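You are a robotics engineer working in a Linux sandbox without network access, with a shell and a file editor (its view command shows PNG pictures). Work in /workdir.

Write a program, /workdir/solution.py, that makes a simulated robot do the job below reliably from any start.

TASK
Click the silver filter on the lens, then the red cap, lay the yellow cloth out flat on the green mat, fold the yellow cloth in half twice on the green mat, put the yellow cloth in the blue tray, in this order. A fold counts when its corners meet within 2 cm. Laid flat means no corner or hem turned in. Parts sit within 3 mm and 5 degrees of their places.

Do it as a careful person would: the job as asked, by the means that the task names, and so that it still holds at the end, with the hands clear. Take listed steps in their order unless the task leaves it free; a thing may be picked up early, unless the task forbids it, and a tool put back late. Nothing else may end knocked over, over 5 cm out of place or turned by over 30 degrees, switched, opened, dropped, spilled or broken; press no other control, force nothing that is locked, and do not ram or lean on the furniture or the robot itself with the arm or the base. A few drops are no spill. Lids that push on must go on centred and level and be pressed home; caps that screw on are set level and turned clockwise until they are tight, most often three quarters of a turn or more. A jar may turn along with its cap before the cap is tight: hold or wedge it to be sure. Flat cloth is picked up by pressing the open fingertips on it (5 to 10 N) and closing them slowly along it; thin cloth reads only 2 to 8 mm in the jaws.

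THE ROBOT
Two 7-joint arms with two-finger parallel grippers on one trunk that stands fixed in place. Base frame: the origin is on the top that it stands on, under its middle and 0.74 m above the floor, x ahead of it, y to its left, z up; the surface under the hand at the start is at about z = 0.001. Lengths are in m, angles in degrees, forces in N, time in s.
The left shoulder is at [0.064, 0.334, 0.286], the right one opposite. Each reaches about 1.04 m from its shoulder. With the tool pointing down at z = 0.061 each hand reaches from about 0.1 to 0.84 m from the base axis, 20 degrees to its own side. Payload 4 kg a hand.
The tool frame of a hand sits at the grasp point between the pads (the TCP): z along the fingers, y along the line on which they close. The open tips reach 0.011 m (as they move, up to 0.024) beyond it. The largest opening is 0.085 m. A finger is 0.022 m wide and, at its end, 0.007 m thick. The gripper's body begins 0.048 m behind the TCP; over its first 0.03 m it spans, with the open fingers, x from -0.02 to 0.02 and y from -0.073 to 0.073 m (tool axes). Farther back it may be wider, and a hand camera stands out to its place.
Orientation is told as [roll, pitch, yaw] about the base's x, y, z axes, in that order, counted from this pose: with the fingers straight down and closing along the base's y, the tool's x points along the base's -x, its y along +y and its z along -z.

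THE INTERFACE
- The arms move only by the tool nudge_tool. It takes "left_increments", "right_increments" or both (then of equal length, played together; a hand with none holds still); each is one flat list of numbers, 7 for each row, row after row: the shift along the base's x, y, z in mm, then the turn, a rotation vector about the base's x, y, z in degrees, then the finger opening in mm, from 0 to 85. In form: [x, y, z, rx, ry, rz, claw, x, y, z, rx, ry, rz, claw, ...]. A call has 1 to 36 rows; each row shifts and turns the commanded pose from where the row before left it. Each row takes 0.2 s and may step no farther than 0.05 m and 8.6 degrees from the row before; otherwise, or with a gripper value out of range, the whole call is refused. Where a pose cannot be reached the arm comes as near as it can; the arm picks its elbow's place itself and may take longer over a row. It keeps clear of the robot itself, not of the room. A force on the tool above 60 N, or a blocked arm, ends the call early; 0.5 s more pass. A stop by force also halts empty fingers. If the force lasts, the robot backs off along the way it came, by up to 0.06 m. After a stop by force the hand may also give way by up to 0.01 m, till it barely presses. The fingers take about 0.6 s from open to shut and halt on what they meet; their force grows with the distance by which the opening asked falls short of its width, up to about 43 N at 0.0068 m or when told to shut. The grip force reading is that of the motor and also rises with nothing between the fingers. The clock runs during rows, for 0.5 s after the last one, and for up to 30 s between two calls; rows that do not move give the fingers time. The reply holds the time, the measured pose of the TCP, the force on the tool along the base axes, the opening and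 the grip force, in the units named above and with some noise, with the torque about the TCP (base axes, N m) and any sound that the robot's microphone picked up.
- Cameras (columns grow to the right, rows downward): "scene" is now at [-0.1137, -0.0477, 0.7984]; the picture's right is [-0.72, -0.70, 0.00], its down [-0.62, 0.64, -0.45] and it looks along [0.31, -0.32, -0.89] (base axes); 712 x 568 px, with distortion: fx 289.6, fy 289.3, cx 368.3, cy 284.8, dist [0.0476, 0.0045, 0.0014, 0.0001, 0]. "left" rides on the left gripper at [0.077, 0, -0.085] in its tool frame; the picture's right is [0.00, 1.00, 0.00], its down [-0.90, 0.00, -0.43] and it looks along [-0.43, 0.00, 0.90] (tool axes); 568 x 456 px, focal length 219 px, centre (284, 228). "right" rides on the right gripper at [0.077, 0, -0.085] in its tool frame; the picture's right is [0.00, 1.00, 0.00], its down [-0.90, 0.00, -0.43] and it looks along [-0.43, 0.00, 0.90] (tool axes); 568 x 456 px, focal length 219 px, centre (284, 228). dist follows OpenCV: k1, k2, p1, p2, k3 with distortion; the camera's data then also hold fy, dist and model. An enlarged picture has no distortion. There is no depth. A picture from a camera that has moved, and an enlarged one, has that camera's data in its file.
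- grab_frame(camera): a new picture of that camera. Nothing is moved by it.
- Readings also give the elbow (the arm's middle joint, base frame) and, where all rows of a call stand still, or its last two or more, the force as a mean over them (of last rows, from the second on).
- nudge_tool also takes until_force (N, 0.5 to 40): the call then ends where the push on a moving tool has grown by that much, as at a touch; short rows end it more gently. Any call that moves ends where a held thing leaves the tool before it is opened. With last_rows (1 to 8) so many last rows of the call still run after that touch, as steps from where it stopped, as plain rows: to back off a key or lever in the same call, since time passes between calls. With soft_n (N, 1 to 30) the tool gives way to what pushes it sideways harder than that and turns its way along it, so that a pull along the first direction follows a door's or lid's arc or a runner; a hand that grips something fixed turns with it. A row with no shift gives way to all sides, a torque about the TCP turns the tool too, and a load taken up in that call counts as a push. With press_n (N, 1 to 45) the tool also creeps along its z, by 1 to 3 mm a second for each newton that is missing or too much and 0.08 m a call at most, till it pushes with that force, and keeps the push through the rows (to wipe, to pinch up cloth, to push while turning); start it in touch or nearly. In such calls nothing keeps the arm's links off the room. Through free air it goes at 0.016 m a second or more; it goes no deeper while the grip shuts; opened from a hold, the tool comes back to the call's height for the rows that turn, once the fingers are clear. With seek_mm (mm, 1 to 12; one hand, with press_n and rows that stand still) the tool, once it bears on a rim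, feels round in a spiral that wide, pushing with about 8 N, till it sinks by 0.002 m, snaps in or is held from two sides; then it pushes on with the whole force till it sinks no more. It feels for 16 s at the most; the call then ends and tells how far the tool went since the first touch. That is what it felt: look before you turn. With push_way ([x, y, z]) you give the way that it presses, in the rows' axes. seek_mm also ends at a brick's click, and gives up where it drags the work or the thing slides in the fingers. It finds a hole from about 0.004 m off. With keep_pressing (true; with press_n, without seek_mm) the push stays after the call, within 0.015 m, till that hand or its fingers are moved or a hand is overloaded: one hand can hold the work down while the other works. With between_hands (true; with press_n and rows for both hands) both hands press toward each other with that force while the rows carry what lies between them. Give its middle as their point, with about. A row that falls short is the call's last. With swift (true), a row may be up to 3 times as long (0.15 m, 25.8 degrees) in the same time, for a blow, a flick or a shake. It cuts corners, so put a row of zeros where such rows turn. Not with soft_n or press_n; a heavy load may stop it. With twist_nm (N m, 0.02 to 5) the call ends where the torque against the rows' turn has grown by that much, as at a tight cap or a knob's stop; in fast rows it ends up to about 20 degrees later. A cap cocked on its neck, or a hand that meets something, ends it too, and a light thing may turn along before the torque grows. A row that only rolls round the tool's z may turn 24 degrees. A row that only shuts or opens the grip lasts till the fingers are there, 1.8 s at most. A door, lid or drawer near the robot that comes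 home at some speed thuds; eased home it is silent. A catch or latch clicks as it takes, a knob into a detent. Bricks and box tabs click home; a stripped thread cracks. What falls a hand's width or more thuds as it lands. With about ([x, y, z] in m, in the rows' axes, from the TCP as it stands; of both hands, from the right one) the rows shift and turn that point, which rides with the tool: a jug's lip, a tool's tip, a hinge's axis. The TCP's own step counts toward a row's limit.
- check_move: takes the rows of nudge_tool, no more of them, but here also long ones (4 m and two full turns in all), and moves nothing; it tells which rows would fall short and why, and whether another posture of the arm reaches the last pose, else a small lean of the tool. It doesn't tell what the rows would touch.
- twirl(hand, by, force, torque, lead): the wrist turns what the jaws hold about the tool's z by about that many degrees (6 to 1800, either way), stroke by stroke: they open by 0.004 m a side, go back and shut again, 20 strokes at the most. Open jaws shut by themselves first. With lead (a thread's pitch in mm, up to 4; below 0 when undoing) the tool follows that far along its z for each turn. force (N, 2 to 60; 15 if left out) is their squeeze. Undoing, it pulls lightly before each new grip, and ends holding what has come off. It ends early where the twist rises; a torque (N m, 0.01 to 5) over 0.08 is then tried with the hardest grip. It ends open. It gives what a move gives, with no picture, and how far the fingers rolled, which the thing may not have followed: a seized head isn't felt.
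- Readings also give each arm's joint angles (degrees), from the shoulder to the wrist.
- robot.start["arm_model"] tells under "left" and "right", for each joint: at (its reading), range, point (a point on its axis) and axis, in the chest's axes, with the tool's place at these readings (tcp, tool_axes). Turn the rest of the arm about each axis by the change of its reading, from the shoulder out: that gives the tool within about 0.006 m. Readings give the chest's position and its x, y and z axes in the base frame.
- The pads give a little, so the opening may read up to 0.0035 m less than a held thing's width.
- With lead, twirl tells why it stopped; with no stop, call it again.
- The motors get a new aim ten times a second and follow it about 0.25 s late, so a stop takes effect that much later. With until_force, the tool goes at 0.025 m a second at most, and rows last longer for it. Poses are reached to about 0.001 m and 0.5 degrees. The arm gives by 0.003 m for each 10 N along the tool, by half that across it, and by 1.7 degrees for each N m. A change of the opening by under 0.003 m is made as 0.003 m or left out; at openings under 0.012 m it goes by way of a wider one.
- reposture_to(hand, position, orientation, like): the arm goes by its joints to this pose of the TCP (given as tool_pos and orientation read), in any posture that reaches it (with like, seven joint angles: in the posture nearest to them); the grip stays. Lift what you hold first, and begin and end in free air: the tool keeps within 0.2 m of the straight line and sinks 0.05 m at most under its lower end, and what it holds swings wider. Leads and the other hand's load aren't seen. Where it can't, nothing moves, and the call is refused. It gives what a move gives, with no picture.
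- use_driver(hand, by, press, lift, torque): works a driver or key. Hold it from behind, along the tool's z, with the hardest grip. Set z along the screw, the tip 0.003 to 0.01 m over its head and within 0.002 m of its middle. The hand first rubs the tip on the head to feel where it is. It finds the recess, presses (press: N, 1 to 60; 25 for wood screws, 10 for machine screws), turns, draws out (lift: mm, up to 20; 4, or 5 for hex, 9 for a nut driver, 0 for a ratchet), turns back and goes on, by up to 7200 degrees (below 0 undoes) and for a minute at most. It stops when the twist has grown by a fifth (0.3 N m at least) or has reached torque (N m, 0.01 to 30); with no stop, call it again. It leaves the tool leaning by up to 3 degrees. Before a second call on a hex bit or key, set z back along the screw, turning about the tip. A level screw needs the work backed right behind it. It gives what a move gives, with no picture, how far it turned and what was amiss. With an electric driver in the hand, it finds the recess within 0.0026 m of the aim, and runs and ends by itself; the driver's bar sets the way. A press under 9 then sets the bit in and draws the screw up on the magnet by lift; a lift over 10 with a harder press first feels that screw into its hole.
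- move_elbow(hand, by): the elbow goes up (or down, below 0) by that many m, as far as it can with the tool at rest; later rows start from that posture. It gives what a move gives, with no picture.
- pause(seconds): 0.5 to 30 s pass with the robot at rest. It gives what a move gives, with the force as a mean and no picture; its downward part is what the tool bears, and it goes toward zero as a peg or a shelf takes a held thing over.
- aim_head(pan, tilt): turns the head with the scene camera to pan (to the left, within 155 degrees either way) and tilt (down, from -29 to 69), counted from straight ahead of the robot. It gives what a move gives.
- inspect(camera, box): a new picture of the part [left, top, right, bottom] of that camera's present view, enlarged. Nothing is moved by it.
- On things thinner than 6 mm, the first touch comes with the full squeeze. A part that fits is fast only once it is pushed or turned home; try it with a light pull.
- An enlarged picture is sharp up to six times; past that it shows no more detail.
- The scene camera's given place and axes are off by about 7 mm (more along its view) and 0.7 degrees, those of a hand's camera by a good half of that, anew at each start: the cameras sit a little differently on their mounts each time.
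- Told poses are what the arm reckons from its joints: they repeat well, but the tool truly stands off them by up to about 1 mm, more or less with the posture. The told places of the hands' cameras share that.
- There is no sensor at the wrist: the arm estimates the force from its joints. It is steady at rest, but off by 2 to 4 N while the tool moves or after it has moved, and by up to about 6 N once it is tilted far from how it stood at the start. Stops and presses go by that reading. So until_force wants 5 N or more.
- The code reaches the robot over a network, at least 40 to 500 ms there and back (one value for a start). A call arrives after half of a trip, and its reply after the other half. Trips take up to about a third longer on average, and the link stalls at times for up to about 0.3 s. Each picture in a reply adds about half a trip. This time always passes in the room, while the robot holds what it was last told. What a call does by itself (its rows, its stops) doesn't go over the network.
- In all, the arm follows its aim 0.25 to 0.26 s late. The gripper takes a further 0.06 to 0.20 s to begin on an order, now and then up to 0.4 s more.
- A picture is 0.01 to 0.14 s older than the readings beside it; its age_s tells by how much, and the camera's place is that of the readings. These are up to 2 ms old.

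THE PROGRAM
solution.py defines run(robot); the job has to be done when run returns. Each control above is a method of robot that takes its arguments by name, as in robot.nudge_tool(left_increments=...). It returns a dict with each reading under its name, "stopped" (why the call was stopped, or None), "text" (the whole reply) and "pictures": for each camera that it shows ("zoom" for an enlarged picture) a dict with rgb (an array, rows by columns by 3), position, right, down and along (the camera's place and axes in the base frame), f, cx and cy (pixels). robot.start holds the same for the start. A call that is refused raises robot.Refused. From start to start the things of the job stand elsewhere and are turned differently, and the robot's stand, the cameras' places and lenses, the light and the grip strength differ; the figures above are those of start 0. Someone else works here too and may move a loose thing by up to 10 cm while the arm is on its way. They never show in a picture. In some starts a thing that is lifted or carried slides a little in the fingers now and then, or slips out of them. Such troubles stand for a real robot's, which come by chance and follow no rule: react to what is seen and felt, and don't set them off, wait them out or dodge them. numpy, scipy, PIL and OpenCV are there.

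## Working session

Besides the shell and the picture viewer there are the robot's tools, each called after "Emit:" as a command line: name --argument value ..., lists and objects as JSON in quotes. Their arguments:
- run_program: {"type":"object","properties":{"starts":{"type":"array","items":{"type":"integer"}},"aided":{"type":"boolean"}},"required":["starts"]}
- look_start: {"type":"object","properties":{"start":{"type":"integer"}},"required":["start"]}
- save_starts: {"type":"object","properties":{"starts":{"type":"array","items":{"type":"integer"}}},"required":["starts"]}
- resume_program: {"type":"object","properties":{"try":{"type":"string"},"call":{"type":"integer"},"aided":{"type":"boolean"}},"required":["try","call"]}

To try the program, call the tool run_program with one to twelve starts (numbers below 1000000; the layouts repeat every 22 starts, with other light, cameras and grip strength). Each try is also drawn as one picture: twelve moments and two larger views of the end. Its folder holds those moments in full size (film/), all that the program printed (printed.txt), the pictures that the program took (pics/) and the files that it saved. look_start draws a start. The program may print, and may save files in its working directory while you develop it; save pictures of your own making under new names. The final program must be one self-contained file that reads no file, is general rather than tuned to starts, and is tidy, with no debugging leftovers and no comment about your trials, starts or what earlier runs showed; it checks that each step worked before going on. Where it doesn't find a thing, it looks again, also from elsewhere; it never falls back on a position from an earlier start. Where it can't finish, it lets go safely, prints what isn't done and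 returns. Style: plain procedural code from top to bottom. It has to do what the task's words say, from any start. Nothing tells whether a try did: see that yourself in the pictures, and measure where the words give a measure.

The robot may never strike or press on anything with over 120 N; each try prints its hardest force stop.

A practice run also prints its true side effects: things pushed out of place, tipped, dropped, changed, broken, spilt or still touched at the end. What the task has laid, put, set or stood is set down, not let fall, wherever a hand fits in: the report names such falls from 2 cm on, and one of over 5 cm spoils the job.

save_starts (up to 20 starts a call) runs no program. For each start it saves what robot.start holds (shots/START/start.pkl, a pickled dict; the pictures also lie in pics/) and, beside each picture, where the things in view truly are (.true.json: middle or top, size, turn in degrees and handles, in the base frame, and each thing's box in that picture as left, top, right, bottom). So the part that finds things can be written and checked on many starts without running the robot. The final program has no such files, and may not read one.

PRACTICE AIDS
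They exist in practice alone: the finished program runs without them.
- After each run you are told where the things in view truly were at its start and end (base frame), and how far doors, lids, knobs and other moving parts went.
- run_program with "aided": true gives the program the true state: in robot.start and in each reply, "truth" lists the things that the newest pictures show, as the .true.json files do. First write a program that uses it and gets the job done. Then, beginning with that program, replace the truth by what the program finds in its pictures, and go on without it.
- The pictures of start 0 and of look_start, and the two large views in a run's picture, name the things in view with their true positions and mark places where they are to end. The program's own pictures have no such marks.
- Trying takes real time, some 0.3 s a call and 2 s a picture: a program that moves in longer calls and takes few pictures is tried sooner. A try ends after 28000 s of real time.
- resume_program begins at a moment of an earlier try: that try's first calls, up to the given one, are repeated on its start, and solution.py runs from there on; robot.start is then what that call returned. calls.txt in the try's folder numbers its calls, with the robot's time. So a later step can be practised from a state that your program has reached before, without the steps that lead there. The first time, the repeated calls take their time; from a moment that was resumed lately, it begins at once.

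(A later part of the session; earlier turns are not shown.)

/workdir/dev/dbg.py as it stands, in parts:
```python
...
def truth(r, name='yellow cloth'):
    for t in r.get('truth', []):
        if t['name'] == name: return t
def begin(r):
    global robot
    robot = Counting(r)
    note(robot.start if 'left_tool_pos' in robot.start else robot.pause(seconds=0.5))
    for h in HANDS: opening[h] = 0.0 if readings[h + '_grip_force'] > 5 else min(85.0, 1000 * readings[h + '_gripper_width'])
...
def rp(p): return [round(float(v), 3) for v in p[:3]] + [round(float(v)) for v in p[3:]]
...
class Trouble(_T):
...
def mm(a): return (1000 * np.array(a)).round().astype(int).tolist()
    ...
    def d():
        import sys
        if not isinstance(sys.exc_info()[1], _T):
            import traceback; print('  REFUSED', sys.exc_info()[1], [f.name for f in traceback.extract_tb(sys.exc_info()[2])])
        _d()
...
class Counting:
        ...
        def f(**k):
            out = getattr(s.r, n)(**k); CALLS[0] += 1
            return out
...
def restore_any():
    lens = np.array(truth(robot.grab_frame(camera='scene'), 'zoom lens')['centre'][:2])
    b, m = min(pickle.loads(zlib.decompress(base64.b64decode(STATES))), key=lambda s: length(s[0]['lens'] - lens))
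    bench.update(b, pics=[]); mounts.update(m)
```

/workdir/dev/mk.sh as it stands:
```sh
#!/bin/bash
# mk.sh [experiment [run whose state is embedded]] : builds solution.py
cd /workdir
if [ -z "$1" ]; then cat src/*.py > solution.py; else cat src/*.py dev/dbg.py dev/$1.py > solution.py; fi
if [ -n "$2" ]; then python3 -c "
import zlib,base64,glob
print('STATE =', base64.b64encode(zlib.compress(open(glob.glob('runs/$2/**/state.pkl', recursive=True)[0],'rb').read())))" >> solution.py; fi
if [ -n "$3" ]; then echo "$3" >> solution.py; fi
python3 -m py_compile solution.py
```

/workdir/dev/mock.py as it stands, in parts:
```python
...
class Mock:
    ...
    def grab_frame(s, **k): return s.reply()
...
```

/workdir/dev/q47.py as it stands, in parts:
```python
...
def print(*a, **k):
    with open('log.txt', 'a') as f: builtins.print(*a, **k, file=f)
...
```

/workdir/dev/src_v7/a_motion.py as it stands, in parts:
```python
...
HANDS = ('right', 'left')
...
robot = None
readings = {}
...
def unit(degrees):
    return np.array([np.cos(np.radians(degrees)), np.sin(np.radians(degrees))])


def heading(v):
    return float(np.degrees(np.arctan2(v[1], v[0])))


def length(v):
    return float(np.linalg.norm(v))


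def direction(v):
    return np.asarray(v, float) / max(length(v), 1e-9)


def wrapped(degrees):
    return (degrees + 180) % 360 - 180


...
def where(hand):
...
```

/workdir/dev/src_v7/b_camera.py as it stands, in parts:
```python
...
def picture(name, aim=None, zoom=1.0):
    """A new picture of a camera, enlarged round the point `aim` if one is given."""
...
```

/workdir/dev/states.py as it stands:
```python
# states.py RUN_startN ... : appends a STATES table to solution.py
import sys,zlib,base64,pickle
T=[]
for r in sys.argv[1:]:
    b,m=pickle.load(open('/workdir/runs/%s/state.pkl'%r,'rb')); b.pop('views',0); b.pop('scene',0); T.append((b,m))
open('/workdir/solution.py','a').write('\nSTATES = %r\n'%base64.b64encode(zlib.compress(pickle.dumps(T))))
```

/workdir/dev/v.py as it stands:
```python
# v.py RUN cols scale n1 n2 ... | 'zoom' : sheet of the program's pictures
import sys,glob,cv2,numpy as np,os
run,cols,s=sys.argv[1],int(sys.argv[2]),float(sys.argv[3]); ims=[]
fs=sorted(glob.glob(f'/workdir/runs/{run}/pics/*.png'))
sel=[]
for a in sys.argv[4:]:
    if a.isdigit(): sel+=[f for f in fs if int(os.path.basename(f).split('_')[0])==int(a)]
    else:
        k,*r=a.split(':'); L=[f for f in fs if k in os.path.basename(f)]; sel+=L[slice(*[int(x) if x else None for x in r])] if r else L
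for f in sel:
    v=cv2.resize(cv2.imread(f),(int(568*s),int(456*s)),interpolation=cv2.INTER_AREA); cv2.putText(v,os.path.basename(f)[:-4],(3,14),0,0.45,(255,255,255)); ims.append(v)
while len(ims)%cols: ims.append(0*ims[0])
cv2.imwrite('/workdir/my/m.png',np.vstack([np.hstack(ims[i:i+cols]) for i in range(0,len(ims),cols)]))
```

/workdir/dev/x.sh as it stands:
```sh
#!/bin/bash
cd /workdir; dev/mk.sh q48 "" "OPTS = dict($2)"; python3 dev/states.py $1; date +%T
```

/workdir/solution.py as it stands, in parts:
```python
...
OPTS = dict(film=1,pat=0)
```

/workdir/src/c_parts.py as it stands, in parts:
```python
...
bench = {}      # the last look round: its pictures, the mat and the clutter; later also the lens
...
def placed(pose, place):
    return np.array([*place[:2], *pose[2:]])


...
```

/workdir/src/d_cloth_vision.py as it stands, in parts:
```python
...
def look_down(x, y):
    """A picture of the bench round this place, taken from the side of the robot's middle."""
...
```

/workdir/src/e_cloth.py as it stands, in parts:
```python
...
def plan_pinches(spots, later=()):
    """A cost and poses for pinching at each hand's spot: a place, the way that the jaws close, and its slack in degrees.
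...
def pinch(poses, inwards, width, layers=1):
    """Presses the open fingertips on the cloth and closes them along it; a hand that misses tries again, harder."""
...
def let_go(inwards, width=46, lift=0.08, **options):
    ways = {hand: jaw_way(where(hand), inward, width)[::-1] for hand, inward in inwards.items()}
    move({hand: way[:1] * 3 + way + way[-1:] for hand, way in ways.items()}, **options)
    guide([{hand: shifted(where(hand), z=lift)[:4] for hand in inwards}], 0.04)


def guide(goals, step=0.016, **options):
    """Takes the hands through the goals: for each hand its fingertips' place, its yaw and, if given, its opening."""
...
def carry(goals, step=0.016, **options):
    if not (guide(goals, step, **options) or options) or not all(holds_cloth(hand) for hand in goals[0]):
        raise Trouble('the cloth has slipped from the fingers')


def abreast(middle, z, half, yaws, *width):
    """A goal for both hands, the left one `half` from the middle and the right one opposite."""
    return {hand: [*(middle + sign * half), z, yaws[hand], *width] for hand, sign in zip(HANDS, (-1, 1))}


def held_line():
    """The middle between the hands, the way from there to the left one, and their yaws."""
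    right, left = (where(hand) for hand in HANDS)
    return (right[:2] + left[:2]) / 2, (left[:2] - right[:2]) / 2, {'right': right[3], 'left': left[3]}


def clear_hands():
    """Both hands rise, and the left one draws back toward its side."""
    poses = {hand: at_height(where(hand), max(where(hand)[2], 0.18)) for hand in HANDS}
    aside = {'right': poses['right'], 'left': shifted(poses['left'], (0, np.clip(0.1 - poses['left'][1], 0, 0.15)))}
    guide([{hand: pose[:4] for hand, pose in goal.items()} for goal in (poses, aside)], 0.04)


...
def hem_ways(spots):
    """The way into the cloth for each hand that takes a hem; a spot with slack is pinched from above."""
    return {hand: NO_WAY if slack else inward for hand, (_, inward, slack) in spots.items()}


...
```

Emit:
resume_program --try "118_start11" --call 106 --aided true

```text
start 11: the program ran to its end; ended at 346 s after 36 calls; force stops 0; side effects: none; picture: runs/140_start11/film.png
truly, at the start (base frame, m): zoom lens middle [0.29, -0.135, 0.033], turned 160.0 degrees; silver filter middle [0.143, -0.12, 0.011], turned -12.0 degrees; red cap middle [0.167, 0.017, 0.007], turned 60.0 degrees; yellow cloth middle [0.202, -0.45, 0.012], its own corners [[0.063, -0.529, 0.015], [0.211, -0.664, 0.003], [0.282, -0.356, 0.003], [0.266, -0.253, 0.011]], 43% lying open; green mat top [0.228, -0.43, 0.002], turned 90.0 degrees; lens tray top [0.16, -0.837, 0.004], turned -90.0 degrees; white stock carton middle [0.558, -0.6, 0.038], turned -84.0 degrees; white stock carton middle [0.57, -0.678, 0.038], turned -93.0 degrees; dusting brush middle [0.548, -0.481, 0.004], turned -65.0 degrees; dust blower middle [0.568, -0.37, 0.063], turned 90.0 degrees; white stock carton middle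 [0.558, -0.756, 0.038], turned -88.0 degrees; white stock carton middle [0.563, -0.24, 0.03], turned -86.0 degrees; white stock carton middle [0.57, -0.834, 0.038], turned -99.0 degrees
truly, at the end (base frame, m): zoom lens middle [0.29, -0.135, 0.033], turned 160.0 degrees; silver filter middle [0.143, -0.12, 0.011], turned -12.0 degrees; red cap middle [0.167, 0.017, 0.007], turned 60.0 degrees; yellow cloth middle [0.373, -0.323, 0.009], its own corners [[0.458, -0.261, 0.003], [0.466, -0.285, 0.006], [0.471, -0.277, 0.022], [0.463, -0.252, 0.003]], 25% lying open; green mat top [0.228, -0.43, 0.002], turned 90.0 degrees; lens tray top [0.16, -0.837, 0.004], turned -90.0 degrees; white stock carton middle [0.563, -0.24, 0.03], turned -86.0 degrees; dusting brush middle [0.548, -0.481, 0.004], turned -65.0 degrees; white stock carton middle [0.558, -0.6, 0.038], turned -84.0 degrees; white stock carton middle [0.57, -0.678, 0.038], turned -93.0 degrees; blue patch plug middle [0.138, 0.095, 0.008], turned -25.0 degrees; yellow patch plug middle [0.068, 0.075, 0.008], turned -25.0 degrees
{'film': 1, 'pat': 0}
arch 10,8,14 10,6,0 [248, 235] z 3.3    ! 296.0 ['stopped in row 2 (right hand): the held thing left the tool; the commanded pose is now the measured one']
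up 11,8,15 10,5,0 [241, 228] pinched 1,6,16 4,4,-8 [68, 37] 
J1:y6 z5,3(3,-1) J2:y-41 z9,3(-18,6) held 4,7,13 3,4,-11 [68, 31] 
 landed -12,4,3 6,-3,3 -7,0,7 -18,1,27 
 released -12,5,4 11,-2,3 18,5,4 -2,9,21 
 patted -11,5,6 11,-2,3 20,2,3 -3,10,22
```

```bash
cd /workdir; r=$(ls runs | sort -n | tail -1); python3 dev/v.py $r 4 0.6 zoom
```

```text
(no output)
```

View /workdir/my/m.png

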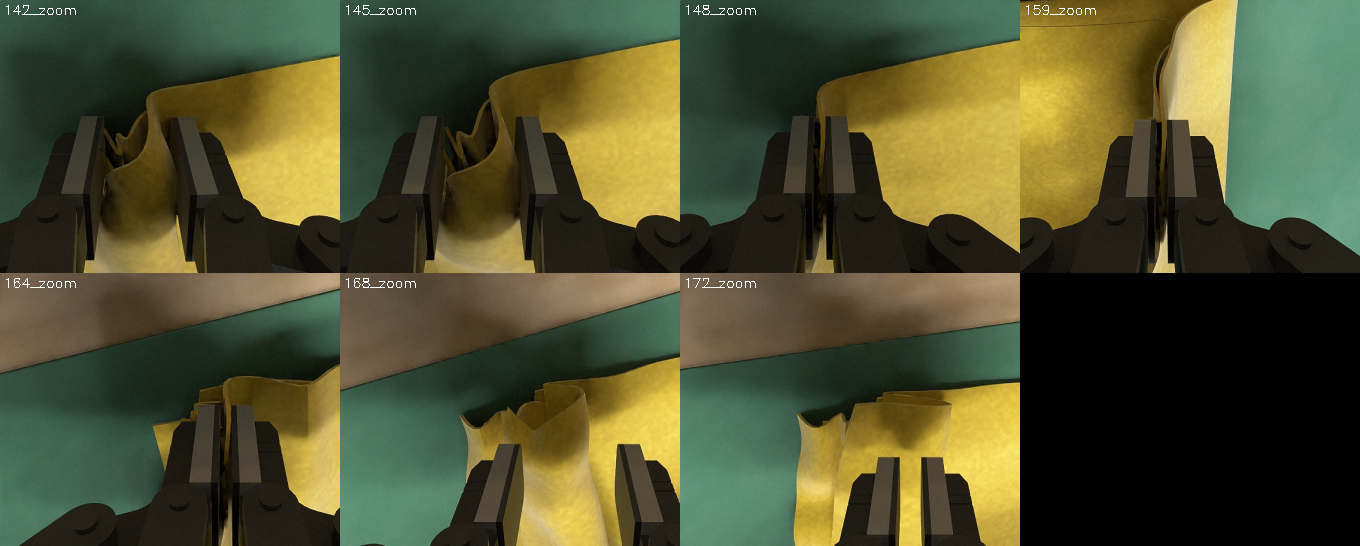

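```bash
cd /workdir; for r in $(ls runs | sed 's/_.*//' | sort -n | uniq | awk '$1>=95 && $1<=118'); do d=$(ls -d runs/${r}_* | head -1); echo -n "$r:$(ls -d runs/${r}_* | wc -l):$(grep -c -i 'rolling' $d/solution.py)$(grep -c -i 'iron' $d/solution.py) "; done; echo; sed -n '/^def fold_again/,/^# -----/p' dev/src_v6/e_cloth.py; sed -n '/^def fold_again/,/^# -----/p' dev/src_v5/e_cloth.py
```

```text
095:1:06 096:1:04 097:1:04 098:1:04 099:1:04 100:1:03 101:12:02 102:12:02 103:8:02 104:10:02 105:12:02 106:1:02 107:1:02 108:12:02 109:1:05 110:1:05 111:1:02 112:12:02 113:1:05 114:1:03 115:1:03 116:12:00 117:1:01 118:12:30 
def fold_again(outline):
    """Takes both layers at the end away from the tray, and turns that end over onto the other."""
    corners = quadrangle(outline)
    order = (3, 2, 0, 1) if bench['tray'][1] < bench['lane'] else (1, 0, 2, 3)
    held, ends = (dict(zip(HANDS, corners[list(pair)])) for pair in (order[:2], order[2:]))
    way = direction(sum(ends.values()) - sum(held.values()))
    along = {hand: direction(held[other(hand)] - held[hand]) for hand in HANDS}
    insets = {hand: 0.025 if held[hand][0] > corners[:, 0].mean() else 0.045 for hand in HANDS}
    spots = {hand: hem_spot(outline, held[hand] + insets[hand] * along[hand], way, 0.064) for hand in HANDS}
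    cost, poses = plan_pinches(spots, [{hand: [*(spots[hand][0] + 0.1 * way), 0.012, 0] for hand in HANDS}])
    if cost > 40:
        raise Trouble("the cloth's corners are out of reach")
    pinch(poses, hem_ways(spots), 72, 2)

    def targets(expected, within):
        return {hand: see_corner(hand, expected[hand], way - along[hand], within)[0] for hand in HANDS}

    def between(ends):
        return sum(ends[hand] + insets[hand] * along[hand] for hand in HANDS) / 2

    # Lifted straight up, the cloth draws its other end along, into easy reach.
    middle, half, yaws = held_line()
    carry([abreast(middle - 0.045 * way, 0.22, half, yaws)], 0.02)
    ends = targets({hand: held[hand] + 0.18 * way for hand in HANDS}, 0.06)
    for steps, within in (([(0.19, 0.11)], 0.04), ([(0.14, 0.09), (0.09, 0.045)], 0.025)):
        carry([abreast(between(ends) - behind * way, z, half, yaws) for behind, z in steps])
        ends = targets(ends, within)
        half = direction(ends['left'] - ends['right']) * length(half)
    way = direction(way - (way @ direction(half)) * direction(half))
    landing = between(ends) - 0.056 * way

    def stroke(steps):
        return [abreast(landing + ahead / 1000 * way, MAT_Z + 0.004 + z / 1000, half, yaws, *width) for ahead, z, *width in steps]

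    carry(stroke([(0, 7)]))
    # The rear finger tips the standing hem over.
    guide(stroke([(4, 7, 12), (14, 16, 24), (30, 30, 30), (50, 42, 30), (55, 70, 30)]), 0.009)
    clear_hands()
    for hand, sign in zip(HANDS, (1, -1)):
        iron(ends[hand], way, sign * direction(half))


# ---------------------------------------------------------------- into the tray
def fold_again(outline):
    """Takes both layers at the end away from the tray, and turns that end over onto the other."""
    corners = quadrangle(outline)
    order = (3, 2, 0, 1) if bench['tray'][1] < bench['lane'] else (1, 0, 2, 3)
    held, ends = (dict(zip(HANDS, corners[list(pair)])) for pair in (order[:2], order[2:]))
    way = direction(sum(ends.values()) - sum(held.values()))
    along = {hand: direction(held[other(hand)] - held[hand]) for hand in HANDS}
    insets = {hand: 0.025 if held[hand][0] > corners[:, 0].mean() else 0.045 for hand in HANDS}
    spots = {hand: hem_spot(outline, held[hand] + insets[hand] * along[hand], way, 2) for hand in HANDS}
    cost, poses = plan_pinches(spots, [{hand: [*(spots[hand][0] + 0.15 * way), 0.012, 0] for hand in HANDS}])
    if cost > 40:
        raise Trouble("the cloth's corners are out of reach")
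    pinch(poses, hem_ways(spots), bite(2) + 8, 2)

    def targets(expected, within):
        return {hand: see_corner(hand, expected[hand], way - along[hand], within)[0] for hand in HANDS}

    def between(ends):
        return sum(ends[hand] + insets[hand] * along[hand] for hand in HANDS) / 2

    # Lifted straight up, the cloth draws its other end along, into easy reach.
    middle, half, yaws = held_line()
    carry([abreast(middle - 0.025 * way, 0.24, half, yaws)], 0.02)
    ends = targets({hand: held[hand] + 0.18 * way for hand in HANDS}, 0.06)
    carry([abreast(between(ends) - 0.175 * way, 0.13, half, yaws)], 0.02)
    ends = targets(ends, 0.04)
    half = direction(ends['left'] - ends['right']) * length(half)
    carry([abreast(between(ends) - back * way, z, half, yaws) for back, z in ((0.135, 0.113), (0.07, 0.052))])
    ends = targets(ends, 0.025)
    half = direction(ends['left'] - ends['right']) * length(half)
    way = direction(way - (way @ direction(half)) * direction(half))
    landing = between(ends) - 0.029 * way

    def stroke(steps):
        return [abreast(landing + ahead / 1000 * way, MAT_Z + 0.004 + z / 1000, half, yaws, *width) for ahead, z, *width in steps]

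    carry(stroke([(0, 7)]))
    # The rear finger tips the standing hem over.
    guide(stroke([(4, 7, 12), (14, 14, 24), (26, 28, 30), (30, 50, 30)]), 0.009)
    clear_hands()
    for hand, sign in zip(HANDS, (1, -1)):
        iron(ends[hand], way, sign * direction(half))


# ---------------------------------------------------------------- into the tray
```

```bash
cd /workdir; sed -n '/^def iron/,/^def fold_again/p' dev/src_v6/e_cloth.py | head -30; for r in 105 108 112 116; do echo "== $r"; python3 - $r <<'E'
import sys,glob,re,ast,numpy as np
for R in sorted(glob.glob('/workdir/runs/%s_*'%sys.argv[1]),key=lambda r:int(r.split('start')[1])):
    L=[l.strip() for l in open(R+'/log.txt')]
    strip=None; out=[]
    for l in L:
        q=re.match(r'TRUE (\w+) (\[\S+) (\S+)',l); m=re.search(r'see_cloth.*\(a([\d.]+).*,(\[\[.*\]\])\)\)',l)
        if m and 0.47<float(m[1])<0.55: strip=np.array(ast.literal_eval(m[2])); out=[]; continue
        if strip is None: continue
        if q: tag,C=q[1],np.array(ast.literal_eval(q[2]))
        elif m: tag,C='see',np.array(ast.literal_eval(m[2]))
        else: continue
        s=-1 if strip[:,1].mean()<-0.2e3 else 1
        k=np.argsort(-s*strip[:,1]); f=sorted(k[:2],key=lambda i:strip[i,2]); oe=lambda i:([j for j in k[2:] if (j-i)%2] or [k[2]])[0]
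        idx=[f[0],f[1],oe(f[1]),oe(f[0])]  # Bf Tf Th Bh
        o=C[idx[0]]
        out.append(tag[:3]+' '+' '.join('%d,%d'%(s*(C[i,1]-o[1]),C[i,0]-o[0]) for i in idx[1:]))
        if tag=='see': print(R.split('start')[1].ljust(2),' | '.join(out)); strip=None
E
done
```

```text
def iron(corner, way, along):
    """Flattens the creased hem at a corner: one finger pins the cloth, the other strokes outward as the jaws open."""
    plans = [plan_pinches({hand: (corner - 0.02 * way, way, 0)}) for hand in HANDS]
    (hand, pose), = min(plans, key=lambda plan: plan[0])[1].items()
    pose = at_height(pose, MAT_Z + 4 * LAYER / 1000)
    park(other(hand))
    rise(hand, 0.1)
    swing(hand, backed_off(pose, 0.1))
    for inset in (0.042, 0.012):
        stroke = jaw_way(shifted(placed(pose, corner + inset * along - 0.085 * way), z=0.003), -way, 85, -4)[-2::-1]
        move({hand: [stroke[0] + [0, 0, z, 0, 0, 0, 0] for z in (0.04, 0.04, 0.04, 0.012, 0.004)]}, 0.03)
        move({hand: stroke[:1] * 3 + stroke + stroke[-1:]}, press_n=7, push_way=[0, 0, -1])
        rise(hand, 0.045)


def fold_again(outline):
== 105
1  lan 2,3 -40,6 -38,6 | rel 4,-1 8,-1 -3,4 | see 5,-3 11,-1 -4,-2
3  see -26,-1 -372,-15 -346,-18
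3  see -29,-7 -373,-3 -351,-2
4  lan 9,-2 -32,8 -52,18 | rel 10,-3 -6,12 -5,10 | see 10,-2 0,7 -6,5
7  lan -2,-26 -58,9 -24,11 | rel -2,-28 -9,-7 0,-8 | see -3,-30 -10,-16 -1,-19
8  see -169,301 -429,65 -297,91
9  lan -8,4 -60,12 -33,3 | rel -8,6 -8,3 -4,1 | see -9,6 -13,1 -4,0
13 see -17,36 -375,22 -346,11
13 see -304,-95 -286,-302 21,-313
14 lan -22,-17 -35,20 -137,145 | rel -23,-17 -8,14 -141,145 | see -22,-20 21,8 -114,147
16 see -25,-2 -353,-29 -348,-15
21 lan 7,-4 -6,2 -39,5 | rel 10,-5 14,-2 3,2 | see 11,-4 12,-4 16,0
== 108
0  see 24,-284 -307,-247 -346,-27
1  lan -5,-7 -35,-16 -41,-6 | rel -5,-7 -22,-16 9,-3 | see -2,-18 6,-9 20,6
2  lan -7,-1 -43,-2 -32,-8 | rel -8,-1 7,5 -21,-8 | see -9,-3 9,3 -22,-11
4  lan 0,-6 -38,-13 -118,-140 | rel 0,-5 -2,-7 -117,-140 | see -2,-3 -6,1 -116,-137
6  lan 0,-3 -49,-6 -39,-5 | rel 0,-2 5,6 -17,0 | see 0,-2 6,7 -6,7
8  lan -2,7 -36,11 -34,5 | rel -2,7 9,9 -18,5 | see -2,7 19,6 -8,9
10 lan -16,6 -34,0 -189,-193 | rel -16,6 5,4 -189,-193 | see -16,5 46,-1 -130,-195
11 lan -1,0 -42,-5 -36,-2 | rel -1,1 12,-14 -19,-3 | see -1,1 10,-15 -6,5
12 lan 6,-4 -78,-48 -18,-21 | rel 6,-5 -77,-49 9,-17 | see 5,-6 22,1 31,-12
13 see 275,31 153,148 3,256
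16 lan -1,6 -38,3 -33,-5 | rel -2,7 6,-2 -19,-8 | see -1,7 7,-2 -6,-4
21 lan 2,-1 -32,-13 -121,-112 | rel 2,-1 -7,-14 -122,-112 | see 4,-1 -5,-7 -120,-109
== 112
0  lan 40,-15 -68,-44 -10,-28 | rel 40,-14 -65,-42 18,-19 | see 46,-29 59,-34 86,-46
1  lan -2,6 -53,-20 -49,-18 | rel -5,11 9,-8 -38,-16 | see -2,10 11,-11 -9,2
4  lan -5,0 -55,-4 -53,0 | rel -2,5 -40,5 -55,6 | see -1,7 13,3 1,7
6  lan -4,0 -61,10 -57,-3 | rel -3,1 -37,8 -32,-5 | see -3,2 14,6 -4,6
8  lan 1,18 -56,16 -55,12 | rel 3,18 -14,9 -56,7 | see 2,20 5,15 -6,10
10 lan -6,-1 -59,4 -60,-8 | rel -5,-1 -46,7 -61,-6 | see -5,-1 6,4 -8,6
12 lan -2,-1 -59,5 -57,-1 | rel -3,0 -42,4 -63,-2 | see -3,0 12,0 -19,10
17 lan -4,4 -56,7 -58,-10 | rel -4,5 -43,5 -62,-12 | see -4,6 15,2 -4,-5
21 lan -7,10 -58,7 -157,-106 | rel -8,11 2,-1 -158,-106 | see -9,22 5,11 -107,-126
== 116
1  lan 24,8 18,3 24,-4 | see 24,7 -6,3 -5,-4
2  lan 12,23 33,20 36,6 | see 25,29 20,26 30,15
4  lan 19,7 26,1 29,-3 | see 19,7 -3,3 -2,2
6  lan 28,13 23,6 21,2 | see 28,15 13,0 14,0
8  lan 16,4 26,-4 26,-8 | see 16,3 -5,3 -5,-1
11 lan 32,32 49,4 49,3 | see 31,33 16,1 35,20
12 lan 13,-1 18,-5 20,-7 | see 13,-1 -11,-3 -12,-5
15 see 79,-12 -173,231 -313,-38
15 lan 17,-2 24,-3 25,-12 | see 18,-2 -6,-4 8,-10
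17 see -120,110 -325,-4 -329,35
20 lan -11,31 10,15 116,-94 | see -18,29 -21,24 110,-96
21 lan -6,0 15,-20 13,0 | see -7,-1 3,-10 -12,3
```

```bash
cd /workdir; cat > dev/q49.py <<'E'
def free(tag):
    t = truth(robot.grab_frame(camera='scene'))
    if not t: return print(tag, None, end=' ')
    E = np.array(t['own_corners'])[IDX]
    print('%s:y%d z%d,%d(%d,%d)' % (tag, 1000 * (E[1, :2] - ORIGIN) @ WAY, *mm(E[:2, 2]), 1000 * (E[0, :2] - E[1, :2]) @ WAY, 1000 * (E[0, 0] - E[1, 0])), end=' ')
def order_corners():
    global IDX, WAY
    C = np.array(truth(robot.grab_frame(camera='scene'))['own_corners']); WAY = np.array([0, np.sign(bench['tray'][1] - bench['lane'])])
    k = np.argsort(-C[:, :2] @ WAY); a = sorted(k[:2], key=lambda i: C[i, 2]); other_end = lambda i: [j for j in k[2:] if (j - i) % 2][0]
    IDX = [a[1], a[0], other_end(a[0]), other_end(a[1])]
def held(tag):
    t = truth(robot.grab_frame(camera='scene')); E = np.array(t['own_corners'])[IDX]; h = where('left')
    print(tag, ' '.join('%d,%d,%d' % (1000 * (c[:2] - h[:2]) @ WAY, 1000 * (c[0] - h[0]), 1000 * (c[2] - h[2])) for c in E[[3, 2]]), [round(1e4 * readings[h + '_gripper_width']) for h in HANDS], end=' ')
def follow(origin, way, steps):
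    _, half, yaws = held_line()
    half = length(half) * direction(half - (half @ way) * way)
    yaws = {hand: yaw + wrapped(4 * (heading(half) - yaw)) / 4 for hand, yaw in yaws.items()}
    return [abreast(origin + ahead * way, z, half, yaws, *width) for ahead, z, *width in steps]
def run(r):
    global ORIGIN, WAY
    begin(r); restore_any(); order_corners()
    P = dict(bite=46, open=54, d=30, jz=285, ox=28, z=16, pat=12); P.update(OPTS); print(OPTS)
    globals()['cloth_has_moved'] = lambda: False
    near, far, out = np.array([0.277, -0.209]), np.array([0.449, -0.224]), unit(-1)
    C = np.array(truth(robot.grab_frame(camera='scene'))['own_corners'])[IDX]
    out = direction(C[1, :2] - C[2, :2]); out = unit(heading(out) + 90); way = unit(heading(out) + 90); along = direction(far - near); hw = unit(heading(along) + 90)
    spots = {'right': (near + 0.028 * along - 0.046 * hw, -hw, 0), 'left': (far - P['d'] / 1000 * way - P['bite'] / 1000 * out, -out, 0)}
    cost, poses = plan_pinches({h: (s[0] - 0.015 * s[1], *s[1:]) for h, s in spots.items()})
    poses = {h: placed(p, spots[h][0]) for h, p in poses.items()}; print(round(cost, 1), [rp(p) for p in poses.values()])
    origin = (poses['left'] + poses['right'])[:2] / 2 + 0.046 * way; ORIGIN, WAY = origin, way
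    pinch(poses, hem_ways(spots), P['open'], 2)
    shot = lambda: [picture('left', where('left')[:3], 2), picture('right', where('left')[:3] - [0, 0, 0.03], 1.5)]
    shot(); held('pinched'); print()
    z = P['jz'] / 1000
    carry(follow(origin, way, [(-0.07, 0.04), (-0.15, 0.2), (0.06, z)])); free('J1'); shot(); print(rp(where('left')), rp(where('right')))
    carry(follow(origin, way, [(-0.015, z + 0.002), (-0.1, z - 0.015), (-0.25, 0.18)])); free('J2')
    carry(follow(origin, way, [(-0.225, 0.135), (-0.15, 0.105)])); held('held'); picture('right'); picture('left')
    C = np.array(truth(robot.grab_frame(camera='scene'))['own_corners'])[IDX]; e = C[:2, :2].mean(0)
    landing = e - P['d'] / 1000 * way - (P['ox'] / 1000 + length(held_line()[1])) * out
    def all4(tag):
        C = np.array(truth(robot.grab_frame(camera='scene'))['own_corners'])[IDX]
        print('\n', tag, ' '.join('%d,%d,%d' % (1000 * (c[:2] - e) @ way, 1000 * (c[:2] - e) @ out, 1000 * c[2]) for c in C), end=' '); picture('left', [*e, 0], 2)
    carry(follow(landing, way, [(-0.07, 0.085), (-0.015, 0.03), (0, P['z'] / 1000)]))
    all4('landed'); print(rp(where('left')), rp(where('right')), end=''); outs = {'right': way, 'left': out}
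    here = {h: where(h) for h in HANDS}
    let_go({h: -v for h, v in outs.items()}, lift=0.025); all4('released')
    guide([{h: [*(here[h][:2] + P['pat'] / 1000 * outs[h]), z, here[h][3], 6] for h in HANDS} for z in (0.035, 0.035, 0.035, 0.016, 0.004, 0.004, 0.05)], 0.006); all4('patted')
    print(); clear_hands(); look_down(0.3, bench['lane'] + 0.05)
E
sed -i 's/q48/q49/' dev/x.sh; dev/x.sh 118_start11 ""
```

```text
21:14:55
```

Emit:
resume_program --try "118_start11" --call 106 --aided true

```text
start 11: the program ran to its end; ended at 389 s after 44 calls; force stops 0; side effects: none; picture: runs/141_start11/film.png
truly, at the start (base frame, m): zoom lens middle [0.29, -0.135, 0.033], turned 160.0 degrees; silver filter middle [0.143, -0.12, 0.011], turned -12.0 degrees; red cap middle [0.167, 0.017, 0.007], turned 60.0 degrees; yellow cloth middle [0.202, -0.45, 0.012], its own corners [[0.063, -0.529, 0.015], [0.211, -0.664, 0.003], [0.282, -0.356, 0.003], [0.266, -0.253, 0.011]], 43% lying open; green mat top [0.228, -0.43, 0.002], turned 90.0 degrees; lens tray top [0.16, -0.837, 0.004], turned -90.0 degrees; white stock carton middle [0.558, -0.6, 0.038], turned -84.0 degrees; white stock carton middle [0.57, -0.678, 0.038], turned -93.0 degrees; dusting brush middle [0.548, -0.481, 0.004], turned -65.0 degrees; dust blower middle [0.568, -0.37, 0.063], turned 90.0 degrees; white stock carton middle [0.558, -0.756, 0.038], turned -88.0 degrees; white stock carton middle [0.563, -0.24, 0.03], turned -86.0 degrees; white stock carton middle [0.57, -0.834, 0.038], turned -99.0 degrees
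truly, at the end (base frame, m): zoom lens middle [0.29, -0.135, 0.033], turned 160.0 degrees; silver filter middle [0.143, -0.12, 0.011], turned -12.0 degrees; red cap middle [0.167, 0.017, 0.007], turned 60.0 degrees; yellow cloth middle [0.398, -0.383, 0.007], its own corners [[0.48, -0.295, 0.003], [0.48, -0.308, 0.003], [0.491, -0.304, 0.006], [0.494, -0.31, 0.002]], 27% lying open; green mat top [0.228, -0.43, 0.002], turned 90.0 degrees; lens tray top [0.16, -0.837, 0.004], turned -90.0 degrees; wiring chart middle [0.517, 0.315, 0.133], turned -90.0 degrees; white stock carton middle [0.563, -0.24, 0.03], turned -86.0 degrees; dust blower middle [0.568, -0.37, 0.063], turned 90.0 degrees; blue patch plug middle [0.138, 0.095, 0.008], turned -25.0 degrees; green patch plug middle [0.103, 0.12, 0.008], turned -25.0 degrees
{}
5.8 [[0.301, -0.257, 0.002, 355, -3, 0], [0.404, -0.255, 0.002, 271, 1, -30]]
pinched 31,4,14 19,13,-4 [68, 41] 
J1:y-39 z6,3(4,-2) [0.397, -0.147, 0.277, 271, -8, -2] [0.295, -0.153, 0.282, 361, 12, 1]
J2:y-91 z3,3(-8,-3) held 27,7,18 19,14,-4 [41, 41] 
 landed -3,-1,4 10,-2,3 -10,-12,14 -2,-20,37 [0.455, -0.335, 0.016, 269, -7, -18] [0.353, -0.337, 0.016, 358, 8, -7]
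 released -3,-1,3 10,0,3 -7,8,6 1,3,17 
 patted -3,-1,3 9,-1,3 -6,12,2 0,9,6
```

```bash
cd /workdir; r=$(ls runs | sort -n | tail -1); python3 dev/v.py $r 4 0.6 .png:-10
```

```text
(no output)
```

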